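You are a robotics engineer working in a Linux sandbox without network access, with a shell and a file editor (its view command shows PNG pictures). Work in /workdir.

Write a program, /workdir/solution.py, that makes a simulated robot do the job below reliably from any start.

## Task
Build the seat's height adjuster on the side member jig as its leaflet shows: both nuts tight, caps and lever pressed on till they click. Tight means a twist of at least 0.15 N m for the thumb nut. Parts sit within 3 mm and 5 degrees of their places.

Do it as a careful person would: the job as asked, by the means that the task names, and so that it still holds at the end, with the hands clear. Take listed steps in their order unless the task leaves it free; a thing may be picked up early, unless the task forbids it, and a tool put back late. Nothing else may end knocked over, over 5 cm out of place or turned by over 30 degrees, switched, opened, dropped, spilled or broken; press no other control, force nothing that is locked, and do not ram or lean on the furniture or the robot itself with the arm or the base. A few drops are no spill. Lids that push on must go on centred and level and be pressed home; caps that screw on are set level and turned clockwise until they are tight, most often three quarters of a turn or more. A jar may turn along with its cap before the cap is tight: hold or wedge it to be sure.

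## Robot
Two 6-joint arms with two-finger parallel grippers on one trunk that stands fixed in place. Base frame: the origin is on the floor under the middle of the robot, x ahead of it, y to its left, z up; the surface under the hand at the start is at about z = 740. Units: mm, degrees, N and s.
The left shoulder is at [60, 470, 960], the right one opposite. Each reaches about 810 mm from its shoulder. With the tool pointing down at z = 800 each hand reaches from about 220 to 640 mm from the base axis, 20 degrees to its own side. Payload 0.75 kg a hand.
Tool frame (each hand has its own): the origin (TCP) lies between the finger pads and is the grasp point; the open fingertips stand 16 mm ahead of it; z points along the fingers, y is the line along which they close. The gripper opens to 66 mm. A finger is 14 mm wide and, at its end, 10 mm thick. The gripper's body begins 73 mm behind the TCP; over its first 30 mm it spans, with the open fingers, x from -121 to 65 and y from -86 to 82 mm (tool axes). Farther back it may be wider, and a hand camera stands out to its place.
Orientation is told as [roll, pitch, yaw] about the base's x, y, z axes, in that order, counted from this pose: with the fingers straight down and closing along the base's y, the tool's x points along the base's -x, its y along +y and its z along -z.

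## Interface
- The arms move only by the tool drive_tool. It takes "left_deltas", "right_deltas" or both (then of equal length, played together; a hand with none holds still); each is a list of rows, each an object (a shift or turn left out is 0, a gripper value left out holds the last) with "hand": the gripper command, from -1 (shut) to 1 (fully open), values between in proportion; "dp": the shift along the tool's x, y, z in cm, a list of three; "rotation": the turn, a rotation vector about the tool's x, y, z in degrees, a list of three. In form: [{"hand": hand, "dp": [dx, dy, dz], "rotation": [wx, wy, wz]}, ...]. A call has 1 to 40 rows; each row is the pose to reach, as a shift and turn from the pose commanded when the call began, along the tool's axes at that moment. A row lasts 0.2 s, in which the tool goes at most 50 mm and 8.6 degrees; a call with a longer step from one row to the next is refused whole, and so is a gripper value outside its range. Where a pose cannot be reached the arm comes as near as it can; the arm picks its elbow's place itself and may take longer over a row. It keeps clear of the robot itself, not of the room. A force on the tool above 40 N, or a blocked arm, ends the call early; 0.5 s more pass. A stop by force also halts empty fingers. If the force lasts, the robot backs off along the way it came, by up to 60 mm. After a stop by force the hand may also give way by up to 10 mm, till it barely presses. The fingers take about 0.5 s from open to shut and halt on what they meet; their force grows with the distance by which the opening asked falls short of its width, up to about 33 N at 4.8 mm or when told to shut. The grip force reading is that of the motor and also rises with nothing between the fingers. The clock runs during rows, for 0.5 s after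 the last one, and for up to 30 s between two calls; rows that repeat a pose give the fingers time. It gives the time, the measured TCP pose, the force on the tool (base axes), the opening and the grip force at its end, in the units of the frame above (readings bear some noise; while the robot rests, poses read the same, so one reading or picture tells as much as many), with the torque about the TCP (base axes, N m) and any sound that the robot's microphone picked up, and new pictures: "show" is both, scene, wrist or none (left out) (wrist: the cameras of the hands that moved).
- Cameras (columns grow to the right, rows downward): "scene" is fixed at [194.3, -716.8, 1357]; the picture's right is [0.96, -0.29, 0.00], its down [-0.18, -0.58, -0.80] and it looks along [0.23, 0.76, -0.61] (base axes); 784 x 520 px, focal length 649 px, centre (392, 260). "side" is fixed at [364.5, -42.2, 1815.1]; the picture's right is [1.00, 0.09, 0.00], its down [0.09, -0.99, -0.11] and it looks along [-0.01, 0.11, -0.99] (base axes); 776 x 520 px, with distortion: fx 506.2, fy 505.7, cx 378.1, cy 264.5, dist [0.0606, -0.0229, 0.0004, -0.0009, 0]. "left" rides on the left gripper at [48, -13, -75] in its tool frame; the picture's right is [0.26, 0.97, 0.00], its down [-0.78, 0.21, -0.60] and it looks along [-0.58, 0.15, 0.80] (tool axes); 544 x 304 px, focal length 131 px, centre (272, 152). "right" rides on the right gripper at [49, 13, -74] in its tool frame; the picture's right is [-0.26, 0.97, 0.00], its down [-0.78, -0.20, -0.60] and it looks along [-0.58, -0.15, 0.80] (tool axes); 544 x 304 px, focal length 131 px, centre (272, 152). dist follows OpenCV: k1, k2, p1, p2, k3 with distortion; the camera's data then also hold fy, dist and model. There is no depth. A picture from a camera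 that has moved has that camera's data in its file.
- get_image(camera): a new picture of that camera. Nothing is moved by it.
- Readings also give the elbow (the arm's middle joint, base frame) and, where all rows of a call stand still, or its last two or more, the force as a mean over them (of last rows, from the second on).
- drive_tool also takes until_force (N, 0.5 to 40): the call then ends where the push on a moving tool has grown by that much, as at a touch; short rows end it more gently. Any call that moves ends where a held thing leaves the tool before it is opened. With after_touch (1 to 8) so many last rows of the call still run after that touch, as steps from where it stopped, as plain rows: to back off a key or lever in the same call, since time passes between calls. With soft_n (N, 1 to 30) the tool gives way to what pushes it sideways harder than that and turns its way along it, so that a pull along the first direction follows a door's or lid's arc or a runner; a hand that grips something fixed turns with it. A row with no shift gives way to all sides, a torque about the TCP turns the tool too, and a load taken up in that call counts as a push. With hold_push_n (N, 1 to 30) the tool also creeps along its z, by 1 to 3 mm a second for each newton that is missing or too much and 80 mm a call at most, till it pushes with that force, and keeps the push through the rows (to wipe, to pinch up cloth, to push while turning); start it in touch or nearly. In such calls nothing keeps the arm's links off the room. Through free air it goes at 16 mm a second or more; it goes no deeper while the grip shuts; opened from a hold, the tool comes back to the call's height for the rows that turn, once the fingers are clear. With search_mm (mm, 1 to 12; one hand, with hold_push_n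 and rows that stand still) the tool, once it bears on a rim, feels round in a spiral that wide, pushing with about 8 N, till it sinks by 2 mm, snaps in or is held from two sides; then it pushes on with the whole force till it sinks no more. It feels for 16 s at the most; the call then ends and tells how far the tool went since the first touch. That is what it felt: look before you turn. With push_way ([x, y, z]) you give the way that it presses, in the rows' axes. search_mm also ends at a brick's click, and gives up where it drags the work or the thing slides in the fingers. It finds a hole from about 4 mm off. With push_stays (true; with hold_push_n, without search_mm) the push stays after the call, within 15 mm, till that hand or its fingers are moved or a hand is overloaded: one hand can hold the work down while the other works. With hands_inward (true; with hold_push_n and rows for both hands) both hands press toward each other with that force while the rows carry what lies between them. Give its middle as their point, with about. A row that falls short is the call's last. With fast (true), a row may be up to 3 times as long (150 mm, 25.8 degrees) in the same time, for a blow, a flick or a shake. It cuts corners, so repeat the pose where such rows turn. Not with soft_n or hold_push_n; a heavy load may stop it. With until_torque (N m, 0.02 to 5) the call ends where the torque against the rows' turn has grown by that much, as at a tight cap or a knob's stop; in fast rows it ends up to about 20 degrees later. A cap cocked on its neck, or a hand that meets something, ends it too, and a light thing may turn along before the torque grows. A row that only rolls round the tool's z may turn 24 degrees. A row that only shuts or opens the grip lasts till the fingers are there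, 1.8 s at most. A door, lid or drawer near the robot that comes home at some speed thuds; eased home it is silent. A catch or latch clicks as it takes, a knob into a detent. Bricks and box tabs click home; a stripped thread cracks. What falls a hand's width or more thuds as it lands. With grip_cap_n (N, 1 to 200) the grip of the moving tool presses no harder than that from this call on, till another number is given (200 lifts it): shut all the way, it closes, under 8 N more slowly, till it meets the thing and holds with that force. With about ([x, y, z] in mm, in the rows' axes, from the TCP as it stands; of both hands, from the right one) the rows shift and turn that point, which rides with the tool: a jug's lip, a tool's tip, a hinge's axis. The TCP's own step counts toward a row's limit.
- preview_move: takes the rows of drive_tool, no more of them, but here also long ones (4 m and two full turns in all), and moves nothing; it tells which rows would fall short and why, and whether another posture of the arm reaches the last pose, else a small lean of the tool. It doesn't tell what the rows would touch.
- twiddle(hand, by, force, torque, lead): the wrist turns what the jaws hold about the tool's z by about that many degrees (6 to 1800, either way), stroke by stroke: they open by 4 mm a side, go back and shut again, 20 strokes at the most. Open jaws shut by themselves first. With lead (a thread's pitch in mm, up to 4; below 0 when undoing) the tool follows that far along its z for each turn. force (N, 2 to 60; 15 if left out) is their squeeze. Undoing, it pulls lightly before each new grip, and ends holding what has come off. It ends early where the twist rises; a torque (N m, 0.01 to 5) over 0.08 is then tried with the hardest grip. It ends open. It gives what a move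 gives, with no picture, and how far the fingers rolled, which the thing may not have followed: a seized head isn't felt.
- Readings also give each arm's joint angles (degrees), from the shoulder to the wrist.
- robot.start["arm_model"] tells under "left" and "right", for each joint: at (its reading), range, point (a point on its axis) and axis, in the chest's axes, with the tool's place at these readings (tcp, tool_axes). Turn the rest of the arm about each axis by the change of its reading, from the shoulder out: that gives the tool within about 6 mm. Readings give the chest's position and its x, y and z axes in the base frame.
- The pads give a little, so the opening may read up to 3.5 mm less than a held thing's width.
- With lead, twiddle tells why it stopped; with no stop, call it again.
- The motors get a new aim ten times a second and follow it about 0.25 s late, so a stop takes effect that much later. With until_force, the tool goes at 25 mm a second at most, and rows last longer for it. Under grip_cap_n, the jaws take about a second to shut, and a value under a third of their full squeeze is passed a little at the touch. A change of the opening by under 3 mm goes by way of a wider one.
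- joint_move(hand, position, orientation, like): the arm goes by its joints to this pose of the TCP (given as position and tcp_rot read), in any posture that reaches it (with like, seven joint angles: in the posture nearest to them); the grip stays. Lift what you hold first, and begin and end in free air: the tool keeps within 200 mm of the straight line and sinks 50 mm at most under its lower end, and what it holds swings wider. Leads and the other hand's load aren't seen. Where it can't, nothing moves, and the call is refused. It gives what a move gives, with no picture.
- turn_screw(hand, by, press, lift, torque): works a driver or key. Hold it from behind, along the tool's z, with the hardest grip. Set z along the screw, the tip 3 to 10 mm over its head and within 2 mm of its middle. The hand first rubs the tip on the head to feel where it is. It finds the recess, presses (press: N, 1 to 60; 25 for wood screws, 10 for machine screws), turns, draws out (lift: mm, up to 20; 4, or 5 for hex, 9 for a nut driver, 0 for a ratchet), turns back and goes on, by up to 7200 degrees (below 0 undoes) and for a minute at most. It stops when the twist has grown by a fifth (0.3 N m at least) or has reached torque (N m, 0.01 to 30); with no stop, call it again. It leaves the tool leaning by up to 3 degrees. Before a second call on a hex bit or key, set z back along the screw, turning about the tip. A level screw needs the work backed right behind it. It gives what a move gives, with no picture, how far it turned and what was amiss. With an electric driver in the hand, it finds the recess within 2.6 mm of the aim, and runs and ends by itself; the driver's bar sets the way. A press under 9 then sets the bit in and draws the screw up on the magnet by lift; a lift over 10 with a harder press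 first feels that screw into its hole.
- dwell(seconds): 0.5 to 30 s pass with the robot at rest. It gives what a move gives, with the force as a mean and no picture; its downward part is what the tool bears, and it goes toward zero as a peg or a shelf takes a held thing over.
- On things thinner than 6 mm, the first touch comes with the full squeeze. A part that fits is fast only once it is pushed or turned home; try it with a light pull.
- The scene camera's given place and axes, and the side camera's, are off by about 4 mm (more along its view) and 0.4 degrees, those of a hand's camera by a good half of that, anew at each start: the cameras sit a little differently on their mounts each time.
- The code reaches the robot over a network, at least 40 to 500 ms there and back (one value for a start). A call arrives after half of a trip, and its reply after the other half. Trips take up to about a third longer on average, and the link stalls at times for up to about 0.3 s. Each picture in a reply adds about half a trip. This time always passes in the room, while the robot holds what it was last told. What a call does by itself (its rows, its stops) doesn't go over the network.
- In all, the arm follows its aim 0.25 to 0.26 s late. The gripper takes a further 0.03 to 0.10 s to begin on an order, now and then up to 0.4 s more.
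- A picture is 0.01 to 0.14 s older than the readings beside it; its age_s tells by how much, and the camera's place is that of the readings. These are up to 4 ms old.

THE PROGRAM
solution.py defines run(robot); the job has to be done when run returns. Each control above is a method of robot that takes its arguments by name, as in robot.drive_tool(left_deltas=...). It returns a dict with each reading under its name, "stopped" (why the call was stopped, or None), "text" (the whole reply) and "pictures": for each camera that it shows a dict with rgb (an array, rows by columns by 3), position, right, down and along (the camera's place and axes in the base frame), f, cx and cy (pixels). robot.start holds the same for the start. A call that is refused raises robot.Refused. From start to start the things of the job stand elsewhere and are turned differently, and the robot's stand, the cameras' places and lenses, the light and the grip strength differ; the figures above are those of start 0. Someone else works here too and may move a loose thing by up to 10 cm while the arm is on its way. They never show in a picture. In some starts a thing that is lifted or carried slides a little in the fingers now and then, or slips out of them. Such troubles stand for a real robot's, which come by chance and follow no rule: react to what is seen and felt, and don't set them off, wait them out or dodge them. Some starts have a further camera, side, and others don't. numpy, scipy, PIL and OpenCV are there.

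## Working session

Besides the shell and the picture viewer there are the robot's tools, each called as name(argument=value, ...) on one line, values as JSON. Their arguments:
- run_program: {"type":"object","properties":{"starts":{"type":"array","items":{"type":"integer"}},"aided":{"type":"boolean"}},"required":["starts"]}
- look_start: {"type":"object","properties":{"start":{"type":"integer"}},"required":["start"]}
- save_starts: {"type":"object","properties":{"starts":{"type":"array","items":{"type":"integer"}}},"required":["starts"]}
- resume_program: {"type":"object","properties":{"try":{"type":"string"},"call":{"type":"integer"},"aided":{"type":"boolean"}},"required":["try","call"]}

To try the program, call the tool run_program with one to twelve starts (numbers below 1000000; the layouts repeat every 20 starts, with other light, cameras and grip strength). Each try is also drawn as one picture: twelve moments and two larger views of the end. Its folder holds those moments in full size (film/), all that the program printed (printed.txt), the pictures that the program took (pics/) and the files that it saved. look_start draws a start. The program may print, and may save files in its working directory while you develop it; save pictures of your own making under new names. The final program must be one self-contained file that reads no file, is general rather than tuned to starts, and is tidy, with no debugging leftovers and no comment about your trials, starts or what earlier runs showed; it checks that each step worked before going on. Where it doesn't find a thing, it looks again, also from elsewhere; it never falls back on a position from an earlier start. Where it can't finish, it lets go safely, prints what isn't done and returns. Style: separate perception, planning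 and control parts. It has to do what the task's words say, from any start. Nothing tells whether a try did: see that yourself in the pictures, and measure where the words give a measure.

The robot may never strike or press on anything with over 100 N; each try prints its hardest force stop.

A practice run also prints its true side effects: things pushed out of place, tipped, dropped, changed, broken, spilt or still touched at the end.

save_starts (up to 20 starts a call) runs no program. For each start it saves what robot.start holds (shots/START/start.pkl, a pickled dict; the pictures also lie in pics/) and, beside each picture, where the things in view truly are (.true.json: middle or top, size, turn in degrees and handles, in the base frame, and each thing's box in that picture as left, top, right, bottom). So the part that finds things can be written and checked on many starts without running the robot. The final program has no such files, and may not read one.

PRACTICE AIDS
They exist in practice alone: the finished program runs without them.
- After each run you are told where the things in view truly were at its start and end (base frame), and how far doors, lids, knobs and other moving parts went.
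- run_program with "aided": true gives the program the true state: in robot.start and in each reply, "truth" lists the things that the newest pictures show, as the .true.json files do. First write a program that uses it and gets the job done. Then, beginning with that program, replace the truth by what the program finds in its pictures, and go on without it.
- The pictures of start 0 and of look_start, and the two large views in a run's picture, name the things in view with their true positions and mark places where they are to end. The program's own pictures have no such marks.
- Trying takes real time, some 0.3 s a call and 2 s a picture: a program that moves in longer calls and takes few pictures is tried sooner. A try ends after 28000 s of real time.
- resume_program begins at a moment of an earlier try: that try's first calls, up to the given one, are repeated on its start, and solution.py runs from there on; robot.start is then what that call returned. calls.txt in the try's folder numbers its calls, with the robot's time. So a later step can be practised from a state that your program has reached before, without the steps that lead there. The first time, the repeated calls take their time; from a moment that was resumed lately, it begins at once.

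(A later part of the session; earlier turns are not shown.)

View /workdir/v/a.png

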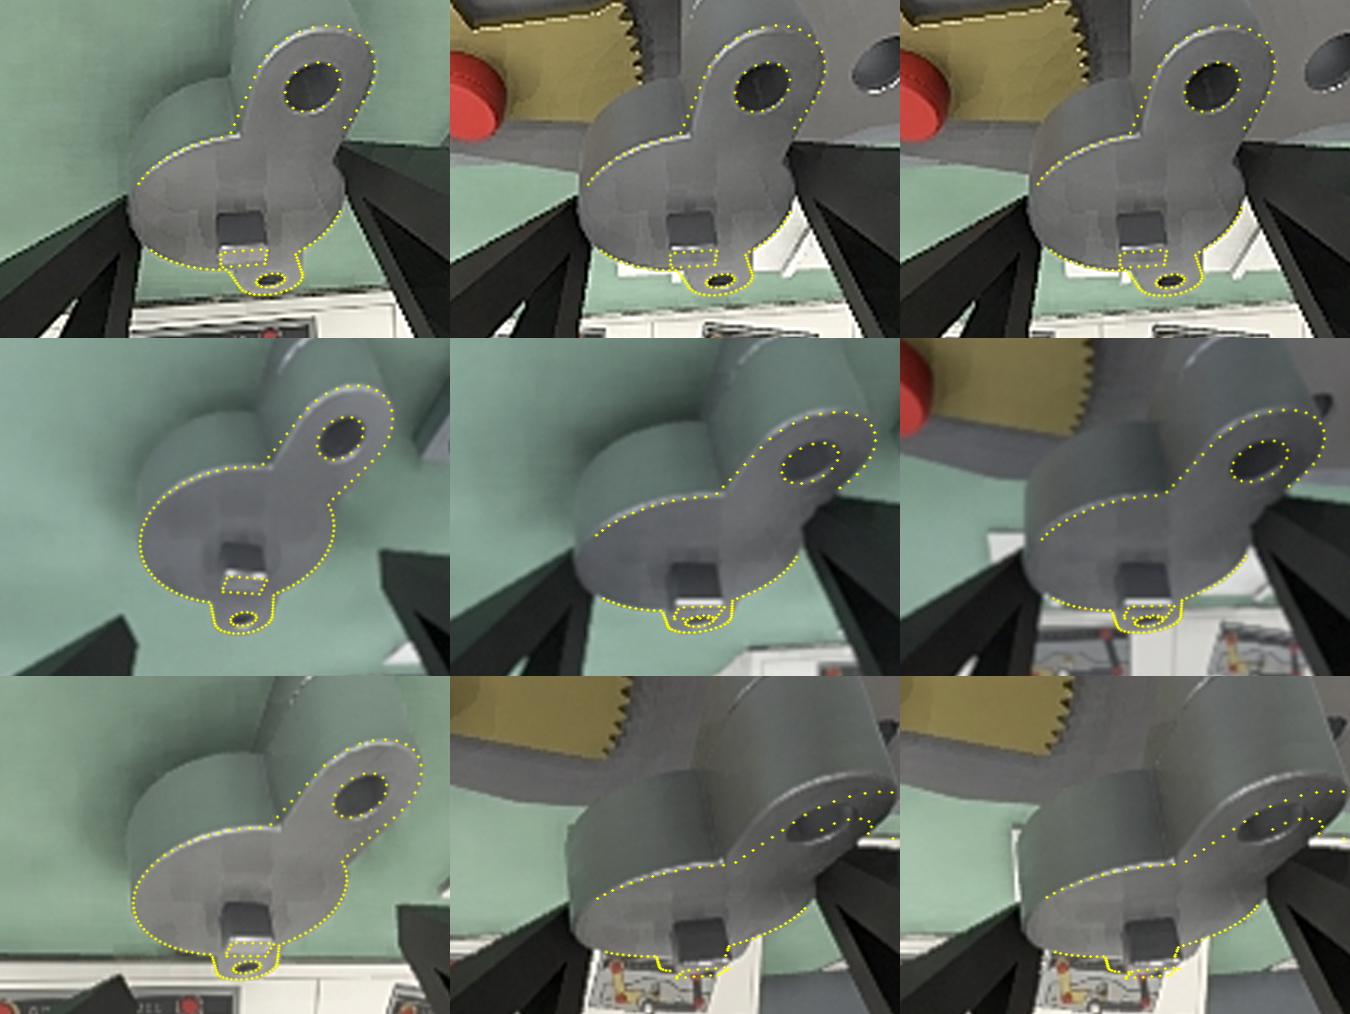

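```bash
cd /workdir && ls && wc -l src/*.py
```

```text
ba.pkl
ba.py
ba2.pkl
base.py
build.py
cal8.pkl
core.py
dev.py
dv.py
ed.py
f.sh
fing.py
fing2.py
fitlib.py
fr1.py
jigfit.py
jigs.pkl
kin1.pkl
kin1.py
kin2.py
kin3.py
lay.py
mont.py
nt.sh
pfit.py
pics
pins.py
pins2.py
rect.py
runs
shots
solution.py
src
src_024
start0
t1.py
t10.out
t10.py
t11.py
t12.py
t13.py
t14.py
t15.py
t16.py
t17.py
t18.py
t19.py
t2.py
t20.py
t21.py
t22.py
t23.py
t3.py
t4.py
t5.py
t6.py
t7.py
t8.py
t9.py
v
v7.pkl
x1.py
x2.py
x3.py
x4.py
x5.py
x6.py
x7.py
x8.py
x9.py
  147 src/s0_common.py
  232 src/s1_shapes.py
  201 src/s2_vision.py
  255 src/s3_find.py
  265 src/s4_plan.py
  269 src/s5_control.py
  100 src/s6_survey.py
  326 src/s7_hand.py
  139 src/s8_job.py
 1934 total
```

```bash
cd /workdir && cat src/s0_common.py src/s1_shapes.py
```

```text
"""Builds the seat height adjuster on the side member jig, as its leaflet shows.

Perception  finds the jig and the parts in the hand cameras' pictures, and calibrates the
            arms against the jig.
Planning    chooses the hand, the grasp and the way for each part.
Control     moves the soft arms and works the grippers.
The job     takes the leaflet's steps in their order and checks each one.

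Lengths are in mm and angles in radians. A pose is a 4 x 4 matrix; a twist is a shift followed
by a rotation vector.
"""
from contextlib import suppress
from dataclasses import dataclass, field
from functools import cached_property

import cv2
import numpy as np
from scipy.spatial.transform import Rotation

DEG = np.pi / 180
SIDES = ("left", "right")
TABLE_Z = 740.0
TOOL_DOWN = np.diag([-1.0, 1.0, -1.0])


class Trouble(Exception):
    """A step did not work as planned."""


# ======================================================================================
# Geometry
# ======================================================================================

def turn(vector):
    return cv2.Rodrigues(np.asarray(vector, float))[0]


def pose(position=(0, 0, 0), axes=np.eye(3)):
    matrix = np.eye(4)
    matrix[:3, :3], matrix[:3, 3] = axes, position
    return matrix


def level_pose(x, y, z, yaw=0.0):
    return pose((x, y, z), turn((0, 0, yaw)))


def inverse(matrix):
    return pose(-matrix[:3, :3].T @ matrix[:3, 3], matrix[:3, :3].T)


def carry(matrix, points):
    return np.asarray(points, float) @ matrix[:3, :3].T + matrix[:3, 3]


def raised(matrix, height):
    return pose((0, 0, height)) @ matrix


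def twisted(matrix, twist):
    """The pose after a twist along its own axes."""
    return matrix @ pose(twist[:3], turn(twist[3:]))


def twist_between(first, second):
    step = inverse(first) @ second
    return np.r_[step[:3, 3], Rotation.from_matrix(step[:3, :3]).as_rotvec()]


def adjoint(matrix):
    """Maps twists from the frame of a pose to the frame that the pose is given in."""
    axes = matrix[:3, :3]
    return np.block([[axes, np.cross(matrix[:3, 3], axes.T).T], [np.zeros((3, 3)), axes]])


def yaw_of(matrix):
    return np.arctan2(matrix[1, 0], matrix[0, 0])


def wrapped(angle):
    return (angle + np.pi) % (2 * np.pi) - np.pi


def unit(vectors):
    return vectors / (np.linalg.norm(vectors, axis=-1, keepdims=True) + 1e-12)


def spread(shift, angle):
    """Covariance of a twist from its standard deviations in mm and degrees."""
    return np.diag(np.r_[np.ones(3) * shift, np.ones(3) * np.asarray(angle) * DEG] ** 2)


def read_pose(reply, side):
    axes = Rotation.from_euler("xyz", reply[side + "_tcp_rot"], degrees=True).as_matrix()
    return pose(reply[side + "_position"], axes @ TOOL_DOWN)


class Kinematics:
    """An arm with a ball wrist. Joints: waist, shoulder, elbow, forearm, pitch, roll."""

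    def __init__(self, start, side):
        model = start["arm_model"][side]
        points = np.array(model["point"]) + np.round(start["chest position"])
        self.shoulder = points[1]
        self.upper_arm = np.linalg.norm(points[3] - points[1])
        self.forearm = np.linalg.norm(points[5] - points[3])
        self.longest_span = self.upper_arm + self.forearm
        self.hand = np.linalg.norm(np.subtract(model["tcp"], model["point"][5]))

    def frames(self, joints):
        """The tool's pose, and the twist that each joint gives, in the base frame."""
        axes, point, twists = np.eye(3), self.shoulder, []
        lengths = (0, self.upper_arm, self.forearm, 0, self.hand, 0)
        for angle, axis, length in zip(joints, (2, 1, 1, 2, 1, 2), lengths):
            twists.append((point, axes[:, axis]))
            axes = axes @ turn(np.eye(3)[axis] * angle)
            point = point + length * axes[:, 2]
        points, directions = np.swapaxes(twists, 0, 1)
        return pose(point, axes), np.vstack([np.cross(points, directions).T, directions.T])

    def tool(self, joints):
        return self.frames(joints)[0]

    def wrist(self, tools):
        """From the shoulder to the wrist."""
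        return tools[..., :3, 3] - self.hand * tools[..., :3, 2] - self.shoulder

    def joints(self, tools):
        """The elbow-up posture for poses; beyond its reach the arm is stretched toward them."""
        wrist = self.wrist(tools)
        x, y, z = np.moveaxis(wrist, -1, 0)
        a, b, span = self.upper_arm, self.forearm, np.linalg.norm(wrist, axis=-1)
        waist, slope = np.arctan2(y, x), np.arctan2(np.hypot(x, y), z)
        upper = slope - np.arccos(np.minimum(1, (a * a + span * span - b * b) / (2 * a * span)))
        lower = slope + np.arccos(np.minimum(1, (b * b + span * span - a * a) / (2 * b * span)))
        forward, left, up = np.moveaxis(tools[..., :3, :3], (-2, -1), (0, 1))
        outward = np.cos(waist) * forward + np.sin(waist) * left
        aside = np.cos(waist) * left - np.sin(waist) * forward
        across = np.cos(lower) * outward - np.sin(lower) * up
        along = np.sin(lower) * outward + np.cos(lower) * up
        return np.stack([waist, upper, lower - upper, np.arctan2(aside[2], across[2]),
                         np.arccos(np.clip(along[2], -1, 1)), np.arctan2(along[1], -along[0])], -1)

    def leverage(self, joints):
        """The wrist's distance ahead of the shoulder and of the elbow, in half metres."""
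        outer = self.forearm * np.sin(joints[..., 1] + joints[..., 2])
        return np.stack([outer + self.upper_arm * np.sin(joints[..., 1]), outer], -1) / 500


# ======================================================================================
# Perception: shapes of the jig, the parts and the fingers
# ======================================================================================

def disc(x, y, radius, first=0, last=360):
    angles = np.linspace(first, last, 48, endpoint=last - first < 360) * DEG
    return np.c_[x + radius * np.cos(angles), y + radius * np.sin(angles)]


def box(x0, x1, y0, y1):
    return np.array([(x0, y0), (x1, y0), (x1, y1), (x0, y1)], float)


def hull(*outlines):
    return cv2.convexHull(np.vstack(outlines).astype(np.float32))[:, 0].astype(float)


def along_outline(outline, spacing):
    """Evenly spaced points on a closed outline, and its direction at each."""
    sides = np.roll(outline, -1, axis=0) - outline
    ends = np.r_[0, np.cumsum(np.linalg.norm(sides, axis=1))]
    count = max(8, int(ends[-1] / spacing))
    places = (np.arange(count) + 0.5) * ends[-1] / count
    index = np.searchsorted(ends, places) - 1
    directions = unit(sides[index])
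    return outline[index] + directions * (places - ends[index])[:, None], directions


class Shape:
    """Flat-topped layers on a common foot: a height map, and points on the edges to look for.

    A layer is (outline, top, edges); a later one replaces the earlier ones where it lies.
    edges names the ends of its wall that show in a picture: "rim", "foot" or both. The walls
    may begin at an overhang, above a narrower foot that does not show.
    """
    CELL = 0.25

    def __init__(self, layers, spacing=2.0, overhang=0.0):
        outlines = np.vstack([layer[0] for layer in layers])
        self.corner = outlines.min(0) - 2
        size = np.ceil((outlines.max(0) + 2 - self.corner) / self.CELL).astype(int)
        self.heights = np.zeros(size[::-1], np.float32)
        for outline, top, _ in layers:
            cells = np.round((outline - self.corner) / self.CELL * 16).astype(np.int32)
            cv2.fillPoly(self.heights, [cells], float(top), shift=4)
        self.core = cv2.erode(self.heights, np.ones((5, 5)))
        self.top = float(self.heights.max())
        points, directions = [], []
        for outline, _, edges in layers:
            places, ways = along_outline(np.asarray(outline, float), spacing)
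            beside = [self.height_at(places + step * ways[:, ::-1] * (1, -1))
                      for step in (-0.4, 0.4)]
            low, high = np.sort(beside, axis=0)
            wall = high > low + 0.1
            for name, level in (("rim", high), ("foot", np.maximum(low, overhang))):
                if name in edges:
                    points.append(np.c_[places, level][wall])
                    directions.append(np.c_[ways, 0 * level][wall])
        self.points, self.directions = np.vstack(points), np.vstack(directions)
        self.outlines = [np.asarray(outline, float) for outline, top, _ in layers if top > 0]
        self.middle = (outlines.min(0) + outlines.max(0)) / 2
        self.radius = np.linalg.norm(outlines - self.middle, axis=1).max()

    def height_at(self, places, heights=None):
        cells = np.round((places[..., :2] - self.corner) / self.CELL).astype(int)
        rows, columns = self.heights.shape
        heights = self.heights if heights is None else heights
        return heights[cells[..., 1].clip(0, rows - 1), cells[..., 0].clip(0, columns - 1)]

    def hides(self, points, eye):
        """Which points lie behind the shape as seen from the eye, all in the shape's frame."""
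        levels = np.arange(0.5, self.top, 1.0)
        share = (levels - points[:, 2:]) / np.maximum(eye[2] - points[:, 2:], 1)
        places = points[:, None] + share[..., None] * (eye - points)[:, None]
        return ((self.height_at(places, self.core) > levels) & (share > 0)).any(1)


# The jig's frame: origin on the table under its middle, x away from the rail, y to the front pivot.
BASE_TOP = 10.0
MEMBER_TOP = BASE_TOP + 16
PIN_TOP = MEMBER_TOP + 20
STUD_TOP = MEMBER_TOP + 40
REAR_PIN, FRONT_PIN = (30, -85), (30, 115)
REAR_RAIL_PIN, FRONT_RAIL_PIN = (-65, -115), (-65, 85)
STUDS = ((66, -6), (-6, -6))
MEMBER_OUTLINE = np.array([
    (8.7, 145.9), (4.3, 60.5), (-23.7, 20.4), (-23.7, -41.3), (-2.2, -71.0), (-2.0, -129.7),
    (61.2, -129.6), (83.7, -60.4), (83.7, 30.8), (66.0, 70.4), (57.5, 146.1)])


def jig_shape():
    layers = [(box(-89.5, 89.5, -149.6, 149.6), BASE_TOP, "rim"),
              (box(-79.8, -50.3, -145.1, 139.9), MEMBER_TOP - 0.4, "rim"),
              (MEMBER_OUTLINE, MEMBER_TOP - 0.2, "rim"),
              (disc(35.8, 61.9, 10.9), BASE_TOP, "rim"),
              (disc(45.9, -112.1, 5.9), BASE_TOP, "rim")]
    layers += [(disc(x, y, 4.7), BASE_TOP + 0.55, "rim") for x in (-32, 82) for y in (-140, 140)]
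    layers += [(box(-69, -61, y - 2.5, y + 2.5), MEMBER_TOP - 0.2, "rim")
               for y in range(-85, 48, 11)]
    for pin in (REAR_RAIL_PIN, FRONT_RAIL_PIN):
        layers += [(disc(*pin, 11.7), MEMBER_TOP + 2, "rim"), (disc(*pin, 8), MEMBER_TOP + 9, "")]
    for pin in (REAR_PIN, FRONT_PIN, REAR_RAIL_PIN, FRONT_RAIL_PIN):
        layers += [(disc(*pin, 5), PIN_TOP - 2, ""), (disc(*pin, 3.3), PIN_TOP, "rim")]
    for stud in STUDS:
        layers += [(disc(*stud, 4), STUD_TOP - 1, ""), (disc(*stud, 2.9), STUD_TOP, "rim")]
    return Shape(layers, spacing=3.5)


JIG = jig_shape()
BOTH = "rim foot"
LINK_EYES = ((-49.8, 0, 0), (49.8, 0, 0))


def link_shape(*extras):
    """A bar with an eye at either end; the origin lies midway."""
    layers = [(box(-49.8, 49.8, -10.9, 10.9), 6, BOTH), *extras]
    for radius, top, edges in ((15.85, 6, BOTH), (8.6, 0, "rim")):
        layers += [(disc(x, 0, radius), top, edges) for x in (-49.8, 49.8)]
    return Shape(layers)


def ratchet_shape():
    layers = [(disc(0, 0, 26.5), 29, "rim")]
    layers += [(hull(disc(0, 0, 10.7), disc(x, 12, 10.7)), 29, "rim") for x in (-36, 36)]
    layers += [(disc(x, 12, 4.8), 0, "rim") for x in (-36, 36)]
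    return Shape(layers + [(box(-4, 4, -6, 6), 40, ""), (box(-3.4, 3.4, -5.4, 5.4), 41, "rim")])


def lever_shape():
    handle = hull(*[disc(x, y, 9) for x in (74, 119) for y in (-4.7, 4.7)])
    return Shape([(box(0, 70, -9.5, 9.5), 10, BOTH), (handle, 9.5, BOTH),
                  (disc(0, 0, 18.8), 16, BOTH), (disc(0, 0, 13.3), 11, "rim"),
                  (box(-6.9, 6.9, -4.9, 4.9), 0, "rim")])


def round_shape(*steps, overhang=0.0):
    return Shape([(disc(0, 0, radius), top, edges) for radius, top, edges in steps], 1.5, overhang)


def link_grips(*places):
    return tuple((x, 0, height, yaw, 22) for x in places for height in (-1.5, 1) for yaw in (0, 180))


def sector_grips(radius, width):
    x, y = disc(-49.8, 0, radius, -107.5, -107.5)[0]
    return tuple((x, y, height, yaw, width) for height in (-1.5, 1) for yaw in (72.5, -107.5))


def yellow(plan):
    return (plan.blue < -0.1) & (plan.red > 0.03) & (plan.red < 0.6)


def grey(plan):
    return ~plan.table & (plan.blue > 0.05) & (plan.red < 0.35)


@dataclass(eq=False)
class Kind:
    """A kind of part. Its frame lies at its foot."""
    name: str
    count: int
    shape: Shape
    colour: object          # picks its cells from a Plan
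    grips: tuple            # (x, y, height of the fingertips, degrees of the hand's yaw, width)
    period: float = 0.0     # the turn after which it looks the same; 0 if it is round
    bulk: float = 7.0       # the height at which its outline shows best
    stored: float = 0.0     # how far above the table it is laid out
    balance: tuple = (0, 0)  # where its weight acts
    holes: tuple = ((0, 0, 0),)
    pushes: tuple = ()      # like grips: where the fingertips press it home


BUSH = Kind("pivot bush", 2,
            round_shape((12, 2.3, "rim"), (8, 9, BOTH), (7, 10, ""), (5.25, 0, "rim")),
            lambda plan: (abs(plan.blue) < 0.08) & (plan.red > 0.08) & (plan.red < 0.35),
            ((0, 0, 3.6, 0, 16),), bulk=3)
CAP = Kind("retaining cap", 4, round_shape((11.8, 12.5, BOTH), (10, 14, "rim")),
           lambda plan: (plan.red > 0.45) & (plan.blue > -0.35), ((0, 0, 4.0, 0, 24),),
           pushes=((0, 0, 14, 0, 0),))
NUT = Kind("thumb nut", 2, round_shape((10.6, 16, BOTH), (4.1, 0, "rim"), overhang=4),
           lambda plan: yellow(plan) | (~plan.table & (plan.shade > 0.25) & (plan.blue < 0.05)),
           ((0, 0, 5.0, 0, 21.5),), bulk=8)
HUB_CAP = Kind("hub cap", 1, round_shape((12.8, 12.3, BOTH), (11, 14, "rim")),
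               lambda plan: grey(plan) & (plan.shade > -0.35), ((0, 0, 6.5, 0, 26),),
               pushes=((0, 0, 14, 0, 0),))
FRONT_LINK = Kind("front link", 1, link_shape(), lambda plan: grey(plan) & (plan.shade < -0.5),
                  link_grips(-12, 0, 12),
                  period=np.pi, bulk=4, stored=12, holes=LINK_EYES)
TOOTHED_LINK = Kind(
    "toothed link", 1,
    link_shape((hull(disc(-49.8, 0, 15.6), disc(-49.8, 0, 49.5, -131, -84)), 6, BOTH),
               (np.vstack([(-49.8, 0), disc(-49.8, 0, 52, -131, -84)]), 6, "")),
    yellow, link_grips(-20, -10) + sector_grips(21, 35.5),
    period=2 * np.pi, bulk=4, stored=12, balance=(-22, -8), holes=LINK_EYES)
RATCHET = Kind("ratchet unit", 1, ratchet_shape(), grey,
               tuple((0, 0, 31, k * 90, (12, 8)[k % 2]) for k in range(4))
               + tuple((0, 0, 17, yaw + half, 53) for yaw in range(-30, 31, 15)
                       for half in (0, 180)),
               period=2 * np.pi, bulk=24, holes=((-36, 12, 0), (36, 12, 0)))
LEVER = Kind("height lever", 1, lever_shape(), lambda plan: grey(plan) & (plan.shade < -0.15),
             tuple((x, 0, 2.5, yaw, 19) for x in (38, 50) for yaw in (0, 180))
             + tuple((0, 0, 5, yaw, 37.6) for yaw in (-30, 30, 150, 210)),
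             period=2 * np.pi, balance=(50, 0),
             pushes=tuple((0, 0, 16, yaw, 29) for yaw in range(0, 360, 15)))
KINDS = (BUSH, CAP, NUT, HUB_CAP, FRONT_LINK, TOOTHED_LINK, RATCHET, LEVER)

FINGERTIP_Z = 17.5
PINCH = np.array([1, 0, FINGERTIP_Z])
CAMERA_PLACE = {"left": (47.65, -12.6, -74.25), "right": (47.65, 12.6, -74.25)}


class Fingers:
    """The fingers at one opening, in the tool's frame: their outline's edges, and their bulk."""

    def __init__(self, gap):
        face = gap / 2 + 0.16
        tip, heel = (7.78, face, FINGERTIP_Z), (-1.82, face, FINGERTIP_Z)
        back = (7.78, face + 2.33, FINGERTIP_Z)
        lines = ((tip, heel, 5, 0.8), (heel, (-18.09, face + 4.33, -30), 16, 0.8),
                 (back, (15.64, face + 17.81, -20), 12, 0.55))
        points = np.vstack([np.add(a, np.subtract(b, a) * np.linspace(1 / n, end, n)[:, None])
                            for a, b, n, end in lines])
        ways = np.vstack([np.tile(unit(np.subtract(b, a)), (n, 1)) for a, b, n, _ in lines])
        self.points = np.vstack([points, points * (1, -1, 1)])
        self.directions = np.vstack([ways, ways * (1, -1, 1)])
        blade = np.array([tip, heel, back, (-29, face + 7, -60), (20, face + 4, -40),
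                          (20, face + 27, -42), (-29, face + 28, -60)])
        drum = np.array([(x, face + y, z) for y in (4, 42) for x, z in
                         ((28, -47), (23, -38), (5, -37), (-45, -70), (28, -66))])
        self.hulls = [hull * (1, sign, 1) for hull in (blade, drum) for sign in (1, -1)]
```

```bash
cd /workdir && cat src/s2_vision.py src/s3_find.py
```

```text
# ======================================================================================
# Perception: pictures, and fitting shapes to them
# ======================================================================================

@dataclass
class Fit:
    """A shape's pose in a camera's frame, and what the picture's edges say of it."""
    pose: np.ndarray
    seen: int = 0
    agreement: float = 0.0
    information: np.ndarray = field(default_factory=lambda: np.zeros((6, 6)))
    pull: np.ndarray = field(default_factory=lambda: np.zeros(6))


class View:
    """A hand camera's picture, with the joints that were read beside it."""
    EDGE_NOISE = 0.6

    def __init__(self, picture, side, joints, gap):
        self.rgb, self.side, self.joints, self.gap = picture["rgb"], side, joints, gap
        self.focal = picture["f"]
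        self.centre = np.array([picture["cx"], picture["cy"]]) - 0.5
        red, green, blue = np.moveaxis(self.rgb.astype(np.float32), 2, 0)
        self.channels = np.dstack([0.3 * red + 0.59 * green + 0.11 * blue,
                                   0.7 * (red - green), 0.5 * (blue - green)])
        self.covered = np.zeros(self.rgb.shape[:2], np.uint8)
        self.camera = None

    @cached_property
    def colours(self):
        """Logarithms relative to the green table's: shade, and tints toward red and blue."""
        red, green, blue = np.moveaxis(np.log(self.rgb.astype(np.float32) + 4), 2, 0)
        colours = np.dstack([green, red - green, blue - green])
        samples = colours[::3, ::3][(self.covered[::3, ::3] == 0) & (green[::3, ::3] > 4)]
        greenness = -samples[:, 1] - samples[:, 2]
        table = (greenness > 0.18) & (greenness < 0.5) & (samples[:, 1] < 0.08)
        return colours - np.median(samples[table] if table.any() else samples, axis=0)

    def pixels(self, points):
        return self.focal * points[..., :2] / np.maximum(points[..., 2:], 3) + self.centre

    def cover_fingers(self, mount):
        for hull in Fingers(self.gap).hulls:
            corners = np.round(self.pixels(carry(inverse(mount), hull))).astype(np.int32)
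            cv2.fillConvexPoly(self.covered, cv2.convexHull(corners), 1)
        self.covered = cv2.dilate(self.covered, np.ones((5, 5)))

    def shows(self, points):
        """Which points of the camera's frame lie in the picture and beside the fingers."""
        size = np.array(self.covered.shape[::-1])
        places = np.round(self.pixels(points)).astype(int)
        inside = (points[..., 2] > 10) & ((places > 2) & (places < size - 3)).all(-1)
        places = places.clip(0, size - 1)
        return inside & (self.covered[places[..., 1], places[..., 0]] == 0)

    def nearest_edges(self, places, normals, reach):
        """The way along each normal to the likeliest edge, and whether there is one."""
        steps = np.arange(-reach - 1, reach + 1.01, 0.5)
        profile = 0
        for aside in (-1, 0, 1):
            line = (places + aside * normals[:, ::-1] * (-1, 1))[:, None]
            line = (line + normals[:, None] * steps[:, None]).astype(np.float32)
            profile = profile + cv2.remap(self.channels, line[..., 0], line[..., 1],
                                          cv2.INTER_CUBIC, borderMode=cv2.BORDER_REPLICATE) / 3
        slope = np.linalg.norm(profile[:, 2:] - profile[:, :-2], axis=2)
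        before, here, after, steps = slope[:, :-2], slope[:, 1:-1], slope[:, 2:], steps[2:-2]
        score = np.minimum(here, 40) ** 0.7 * np.exp(-0.5 * (steps / (0.6 * reach)) ** 2)
        score *= (here >= after) & (here > before) & (here > 4)
        best = (np.arange(len(places)), score.argmax(1))
        bend = np.minimum(before[best] - 2 * here[best] + after[best], -1e-6)
        return steps[best[1]] + 0.25 * (before[best] - after[best]) / bend, score[best] > 0

    def visible(self, shape, at, others=()):
        if isinstance(shape, Fingers):
            return np.ones(len(shape.points), bool)
        keep = self.shows(points := carry(at, shape.points))
        for other, other_at in [(shape, at), *others]:
            back = inverse(other_at)
            keep[keep] = ~other.hides(carry(back, points[keep]), back[:3, 3])
        return keep

    def fit(self, shape, expected, covariance, reaches=(4, 3, 2, 1.5), others=(), first=None):
        """Moves a shape from its expected pose onto the edges; others may hide it."""
        at, prior = expected if first is None else first, np.linalg.inv(covariance)
        for reach in reaches:
            keep = self.visible(shape, at, others)
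            if keep.sum() < 8:
                return Fit(expected)
            points = shape.points[keep]
            places = self.pixels(carry(at, points))
            ways = unit(self.pixels(carry(at, points + 0.1 * shape.directions[keep])) - places)
            normals = ways[:, ::-1] * (1, -1)
            distances, found = self.nearest_edges(places, normals, reach)
            goals = (places * normals).sum(1) + distances
            for softness in (0.6, 0.35, 0.25, 0.25):
                seen = carry(at, points)
                flat = seen[:, :2] / seen[:, 2:]
                misses = goals - ((self.focal * flat + self.centre) * normals).sum(1)
                slopes = np.c_[normals, -(flat * normals).sum(1)] * self.focal / seen[:, 2:]
                slopes = slopes @ at[:3, :3]
                slopes = np.c_[slopes, np.cross(points, slopes)]
                weights = found / (self.EDGE_NOISE * (1 + (misses / (softness * reach)) ** 2)) ** 2
                information = slopes.T @ (slopes * weights[:, None])
                pull = slopes.T @ (weights * misses)
                step = np.linalg.solve(information + prior,
                                       pull - prior @ twist_between(expected, at))
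                at = twisted(at, step)
        agreement = (found & (abs(misses) < 0.7)).mean()
        return Fit(at, len(points), agreement, information, pull - information @ step)


class Calibration:
    """How the arms and their cameras truly stand, and where the jig is, from all views so far.

    For each arm: six joint offsets, the sag of shoulder and elbow, and the twist of the camera
    on its mount. For the jig: x, y, z and yaw.
    """
    ARM_SPREAD = np.r_[np.full(6, 2 * DEG), 0.5 * DEG, 0.5 * DEG, [2.0] * 3, [0.25 * DEG] * 3]
    JIG_SPREAD = np.array([200, 200, 0.3, 10 * DEG])
    UNMODELLED = spread(0.25, 0.07)

    def __init__(self, start, kinematics):
        self.kinematics = kinematics
        self.usual = np.r_[np.zeros(28), 390, 0, TABLE_Z, 0]
        self.prior = np.diag(np.r_[self.ARM_SPREAD, self.ARM_SPREAD, self.JIG_SPREAD] ** -2.0)
        self.values, self.covariance = self.usual.copy(), np.linalg.inv(self.prior)
        self.sightings, self.mounts = [], {}
        for side in SIDES:
            picture = start["pictures"][side]
            axes = np.transpose([picture[name] for name in ("right", "down", "along")])
            axes = Rotation.from_matrix(read_pose(start, side)[:3, :3].T @ axes).as_matrix()
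            self.mounts[side] = pose(CAMERA_PLACE[side], axes)

    @staticmethod
    def span(side):
        first = 14 * SIDES.index(side)
        return slice(first, first + 14)

    @property
    def jig(self):
        return level_pose(*self.values[-4:])

    def mount(self, side):
        return twisted(self.mounts[side], self.values[self.span(side)][8:])

    def true_joints(self, side, joints):
        values = self.values[self.span(side)]
        true = joints + values[:6]
        true[..., 1:3] += values[6:8] * self.kinematics[side].leverage(joints)
        return true

    def tool(self, side, joints):
        """Where the tool truly is at these readings."""
        return self.kinematics[side].tool(self.true_joints(side, joints))

    def readings(self, side, tool):
        """The joint readings at which the tool truly has this pose."""
        wanted = joints = self.kinematics[side].joints(tool)
        for _ in range(2):
            joints = joints + wanted - self.true_joints(side, joints)
        return joints

    def predict(self, side, joints=None):
        """The jig's pose in the camera (without joints: the tool's), and its slopes."""
        mount, slopes = self.mount(side), np.zeros((6, len(self.values)))
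        arm, at = slopes[:, self.span(side)], inverse(mount)
        if joints is not None:
            kinematics, jig = self.kinematics[side], self.jig
            tool, twists = kinematics.frames(self.true_joints(side, joints))
            at = inverse(tool @ mount) @ jig
            arm[:, :6] = -adjoint(inverse(jig)) @ twists
            arm[:, 6:8] = arm[:, 1:3] * kinematics.leverage(joints)
            slopes[:3, -4:-1], slopes[5, -1] = jig[:3, :3].T, 1
        arm[:, 8:] = -adjoint(inverse(at))
        return at, slopes

    def wobble(self, side, at):
        """What the model misses in one view, as a covariance of the twist of a thing seen."""
        into = adjoint(inverse(self.mount(side) @ at))
        return into @ self.UNMODELLED @ into.T

    def expect(self, side, joints=None):
        at, slopes = self.predict(side, joints)
        return at, slopes @ self.covariance @ slopes.T + self.wobble(side, at)

    def add(self, side, joints, fit):
        blur = np.eye(6) + fit.information @ self.wobble(side, fit.pose)
        self.sightings.append((side, joints, fit.pose, np.linalg.solve(blur, fit.information),
                               np.linalg.solve(blur, fit.pull)))
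        for _ in range(3 if len(self.sightings) < 16 else 1):
            information, pull = self.prior.copy(), self.prior @ (self.usual - self.values)
            for side, joints, seen, weight, own_pull in self.sightings:
                at, slopes = self.predict(side, joints)
                miss = twist_between(at, seen)
                trust = 1 / (1 + miss @ weight @ miss / 40) if len(self.sightings) > 16 else 1
                information += trust * slopes.T @ weight @ slopes
                pull += trust * slopes.T @ (weight @ miss + own_pull)
            self.covariance = np.linalg.inv(information)
            self.values = self.values + self.covariance @ pull


# ======================================================================================
# Perception: finding things by colour
# ======================================================================================

class Plan:
    """A picture's colours as seen from straight above, true to scale at one height."""

    def __init__(self, view, height, area, cell):
        x0, x1, y0, y1 = area
        self.cell = cell
        x, y = np.meshgrid(np.arange(x0, x1, cell), np.arange(y0, y1, cell))
        self.places = np.dstack([x, y])
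        points = np.dstack([x, y, 0 * x + height])
        rays = points - view.camera[:3, 3]
        self.slant = np.linalg.norm(rays[..., :2], axis=2) / -rays[..., 2]
        points = carry(inverse(view.camera), points)
        self.valid = view.shows(points)
        pixels = view.pixels(points).astype(np.float32)
        colours = cv2.remap(view.colours, pixels[..., 0], pixels[..., 1], cv2.INTER_LINEAR)
        self.shade, self.red, self.blue = np.moveaxis(colours, 2, 0)
        self.table = np.hypot(self.red, self.blue) < 0.09

    def stamp(self, outlines, yaw, radius):
        """A square mask with the turned outlines filled in."""
        half = int(radius / self.cell)
        mask = np.zeros((2 * half + 1, 2 * half + 1), np.float32)
        for outline in outlines:
            cells = outline @ turn((0, 0, yaw))[:2, :2].T / self.cell + half
            cv2.fillPoly(mask, [np.round(cells * 16).astype(np.int32)], 1.0, shift=4)
        return mask

    def grown(self, mask, margin):
        size = 2 * round(margin / self.cell) + 1
        return cv2.dilate(mask, cv2.getStructuringElement(cv2.MORPH_ELLIPSE, (size, size)))

    def vote(self, evidence, stamp):
        """For each place of the stamp, the share of it that agrees less the share that does not."""
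        signed = np.where(self.valid, 2 * evidence.astype(np.float32) - 1, 0).astype(np.float32)
        return cv2.filter2D(signed, -1, stamp / abs(stamp).sum(), borderType=cv2.BORDER_CONSTANT)


def jig_guesses(view):
    """Likely poses of the jig: a grey plate on the green table, with a dark rail."""
    plan = Plan(view, TABLE_Z + BASE_TOP, (220, 580, -420, 420), 3.0)
    guesses = []
    for yaw in np.arange(-9, 10, 3) * DEG:
        plate = plan.stamp([box(-88, 88, -148, 148)], yaw, 210)
        border = plan.stamp([box(-104, 104, -168, 168)], yaw, 210) - plate
        rail = plan.stamp([box(-78, -54, -140, 140)], yaw, 210)
        score = (plan.vote(~plan.table, plate) + plan.vote(plan.table, border)
                 + 0.5 * plan.vote(plan.shade < -0.45, rail))
        best = np.unravel_index(score.argmax(), score.shape)
        guesses.append((score[best], level_pose(*plan.places[best], TABLE_Z, yaw)))
    return [guess for _, guess in sorted(guesses, key=lambda pair: -pair[0])]


def first_jig_fit(view, expected, covariance):
    """The best fit of the jig where the camera's place is only roughly known."""
    best = Fit(expected)
    for guess in jig_guesses(view)[:4]:
        for height in (0, -12, 12):
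            first = inverse(view.camera) @ raised(guess, height)
            fit = view.fit(JIG, first, covariance, (12, 10, 8, 5, 3, 2, 1.5))
            if fit.agreement * fit.seen > best.agreement * best.seen:
                best = fit
            if best.agreement > 0.88 and best.seen > 350:
                return best
    return best


def part_guesses(view, kind, foot, area):
    """Poses at which a patch of a part's colour has its outline, each with a score up to 1."""
    shape = kind.shape
    plan = Plan(view, foot + kind.bulk, area, 3.0 if kind.period else 2.0)
    evidence, outlines = kind.colour(plan), [each - shape.middle for each in shape.outlines]
    yaws, scores = np.arange(0, kind.period or 0.1, 10 * DEG), []
    for yaw in yaws:
        body = plan.stamp(outlines, yaw, shape.radius + 14)
        border = plan.grown(body, 10) - plan.grown(body, 3)
        scores.append(plan.vote(evidence, body / body.sum() - border / border.sum()))
    around = plan.stamp([disc(0, 0, 36)], 0, 38) - plan.stamp([disc(0, 0, 22)], 0, 38)
    bare = plan.vote(plan.table, around)
    plausible = bare > -0.45 if foot == TABLE_Z else bare < 0
    score, guesses = np.max(scores, axis=0) * (plausible & (plan.slant < 1.8)), []
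    while score.max() > 0.45 and len(guesses) < kind.count + 2:
        best = np.unravel_index(score.argmax(), score.shape)
        yaw = yaws[np.argmax([each[best] for each in scores])]
        at = level_pose(*plan.places[best], foot, yaw) @ level_pose(*-shape.middle, 0)
        guesses.append((score[best], at))
        score[np.linalg.norm(plan.places - plan.places[best], axis=2) < 20] = 0
    return guesses


@dataclass(eq=False)
class Part:
    """A part as last seen: its pose, the weight of the evidence, and the pose's covariance."""
    kind: Kind
    pose: np.ndarray
    weight: float = 1.0
    doubt: np.ndarray = field(default_factory=lambda: np.zeros((6, 6)))
    agreement: float = 0.0      # of its edges with the last view of it

    @property
    def middle(self):
        return carry(self.pose, np.r_[self.kind.shape.middle, 0])

    def loosen(self, shift, angle):
        """Allows for its having moved by so many mm and degrees."""
        turning = np.ones(3) * angle * (1, 1, 1 if self.kind.period else 0.001)
        self.doubt = self.doubt + spread(shift, turning)

    def turn_by(self, step):
        """Moves it by a pose that is given in its own frame."""
        into = adjoint(inverse(step))
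        self.pose, self.doubt = self.pose @ step, into @ self.doubt @ into.T

    def overlaps(self, other):
        return np.linalg.norm(self.middle - other.middle) < 18 or any(
            b.kind.shape.height_at(carry(inverse(b.pose) @ a.pose, a.kind.shape.points)).mean() > 1
            for a, b in ((self, other), (other, self)))

    def fit(self, view, others, reaches=(4, 3, 2, 1.5)):
        """What a view makes of it: the edges' agreement, the share in sight, pose and doubt.

        Its apparent size tells little of its distance, so that is allowed to err.
        """
        shape, into = self.kind.shape, inverse(view.camera)
        at, others = into @ self.pose, [(other, into @ place) for other, place in others]
        sight = np.r_[at[:3, 3] @ at[:3, :3], 0, 0, 0] * (0.003 + 0.12 / shape.radius)
        total = self.doubt + np.outer(sight, sight)
        fit = view.fit(shape, at, total, reaches, others)
        share = self.doubt @ np.linalg.inv(total)
        gained = total - np.linalg.inv(np.linalg.inv(total) + fit.information)
        return (fit.agreement, fit.seen / len(shape.points),
                twisted(self.pose, share @ twist_between(at, fit.pose)),
                self.doubt - share @ gained @ share.T)


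def detect(view, kind, foot, area, others):
    """The parts of a kind that stand at one height."""
    found, eye = [], view.camera[:3, 3]
    for score, guess in part_guesses(view, kind, foot, area):
        part = Part(kind, guess)
        part.loosen((4, 4, 0.6), (0.1, 0.1, 5))
        agreement, in_sight, part.pose, _ = part.fit(view, others)
        part.weight = score * agreement ** 2 * min(1, 250 / np.linalg.norm(part.middle - eye))
        if part.weight > 0.2 and in_sight > 0.35:
            found.append(part)
    return found


class Scene:
    """What lies where: the loose parts, the mounted ones, and where bare table was seen."""
    AREA, CELL = (180, 800, -720, 600), 2.0

    def __init__(self, calibration):
        self.calibration = calibration
        self.loose, self.mounted = [], []
        x0, x1, y0, y1 = self.AREA
        self.places = np.dstack(np.meshgrid(np.arange(x0, x1, self.CELL),
                                            np.arange(y0, y1, self.CELL)))
        self.table = np.zeros(self.places.shape[:2], bool)
        self.pad = self.table.copy()

    def things(self, without=None):
        return [(JIG, self.calibration.jig)] + [
            (part.kind.shape, part.pose) for part in self.loose + self.mounted if part is not without]

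    def loose_of(self, kind):
        return [part for part in self.loose if part.kind is kind]

    def local(self, at):
        """The map's cells in the frame of a level pose."""
        return (self.places - at[:2, 3]) @ at[:2, :2]

    def track(self, part, view, reaches=(4, 3, 2, 1.5)):
        """Refines a part's pose; tells whether the view shows it there."""
        part.loosen(0.3, 0.1)
        part.agreement, in_sight, at, doubt = part.fit(view, self.things(part), reaches)
        if part.agreement > 0.45 and in_sight > 0.12:
            part.pose, part.doubt = at, doubt
            return True
        return False

    def best_fit(self, kind, guesses, view, shift, angle, favour=0.0):
        """The part that fits a view best near one of these poses; the first may be favoured."""
        parts = [Part(kind, guess) for guess in guesses]
        for part in parts:
            part.loosen(shift, angle)
            agreement, in_sight, part.pose, part.doubt = part.fit(view, self.things())
            part.agreement = agreement * (in_sight > 0.12)
        return max(parts, key=lambda part: part.agreement + favour * (part is parts[0]))

    def jig_as_seen(self, view, *held):
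        """The jig's pose for the arm in the posture of this view."""
        into = inverse(view.camera)
        others = self.things()[1:] + [(part.kind.shape, part.pose) for part in held]
        expected, covariance = self.calibration.expect(view.side, view.joints)
        fit = view.fit(JIG, expected, 4 * covariance,
                       others=[(shape, into @ at) for shape, at in others])
        note('   jig', fit.seen, fit.agreement, (view.camera @ fit.pose - self.calibration.jig)[:3, 3])
        return view.camera @ fit.pose if fit.agreement > 0.6 else self.calibration.jig

    def is_gone(self, part, view):
        ray = part.middle - view.camera[:3, 3]
        if np.linalg.norm(ray) > 340 or np.hypot(*ray[:2]) > -1.2 * ray[2]:
            return False
        trial = Part(part.kind, part.pose)
        trial.loosen((2.5, 2.5, 0.6), (0.1, 0.1, 2))
        agreement, in_sight, _, _ = trial.fit(view, self.things(part))
        return in_sight > 0.5 and agreement < 0.45

    def update(self, view):
        """Takes in all that a view shows of the table."""
        plan = Plan(view, TABLE_Z, self.AREA, self.CELL)
        table = (plan.valid & plan.table & (plan.slant < 2.2)).astype(np.uint8)
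        self.table |= cv2.morphologyEx(table, cv2.MORPH_OPEN, np.ones((3, 3))) > 0
        self.loose = [part for part in self.loose if not self.is_gone(part, view)]
        x, y, _ = view.camera[:3, 3]
        area = (max(215, x - 330), min(720, x + 330), y - 330, y + 330)
        jig = [(JIG, self.calibration.jig)]
        for kind in KINDS:
            for height in {0, kind.stored}:
                for part in detect(view, kind, TABLE_Z + height, area, jig):
                    if not JIG.height_at(carry(inverse(self.calibration.jig), part.middle)):
                        self.admit(part)

    def admit(self, new):
        """Keeps the best supported parts that can lie side by side."""
        rivals = [part for part in self.loose if part.overlaps(new)]
        if any(part.weight >= new.weight for part in rivals):
            return
        self.loose = [part for part in self.loose if part not in rivals] + [new]
        alike = self.loose_of(new.kind)
        if len(alike) + sum(part.kind is new.kind for part in self.mounted) > new.kind.count:
            self.loose.remove(min(alike, key=lambda part: part.weight))

    def vacate(self, part):
        """Notes what a part leaves behind when it is lifted: bare table, or its pad."""
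        self.loose.remove(part)
        self.table, self.pad = self.ground([part])

    def ground(self, parts):
        """The cells of the table and of the links' pad, with those under these parts."""
        table, pad = self.table.copy(), self.pad.copy()
        for part in parts:
            local, height = self.local(part.pose), part.pose[2, 3] - TABLE_Z
            if height < 5:
                under = (part.kind.shape.height_at(local) > 0).astype(np.uint8)
                table |= cv2.dilate(under, np.ones((7, 7))) > 0
            elif part.kind.stored and height < part.kind.stored + 5:
                pad |= (abs(local) < (105, 68)).all(2)
        return table, pad
```

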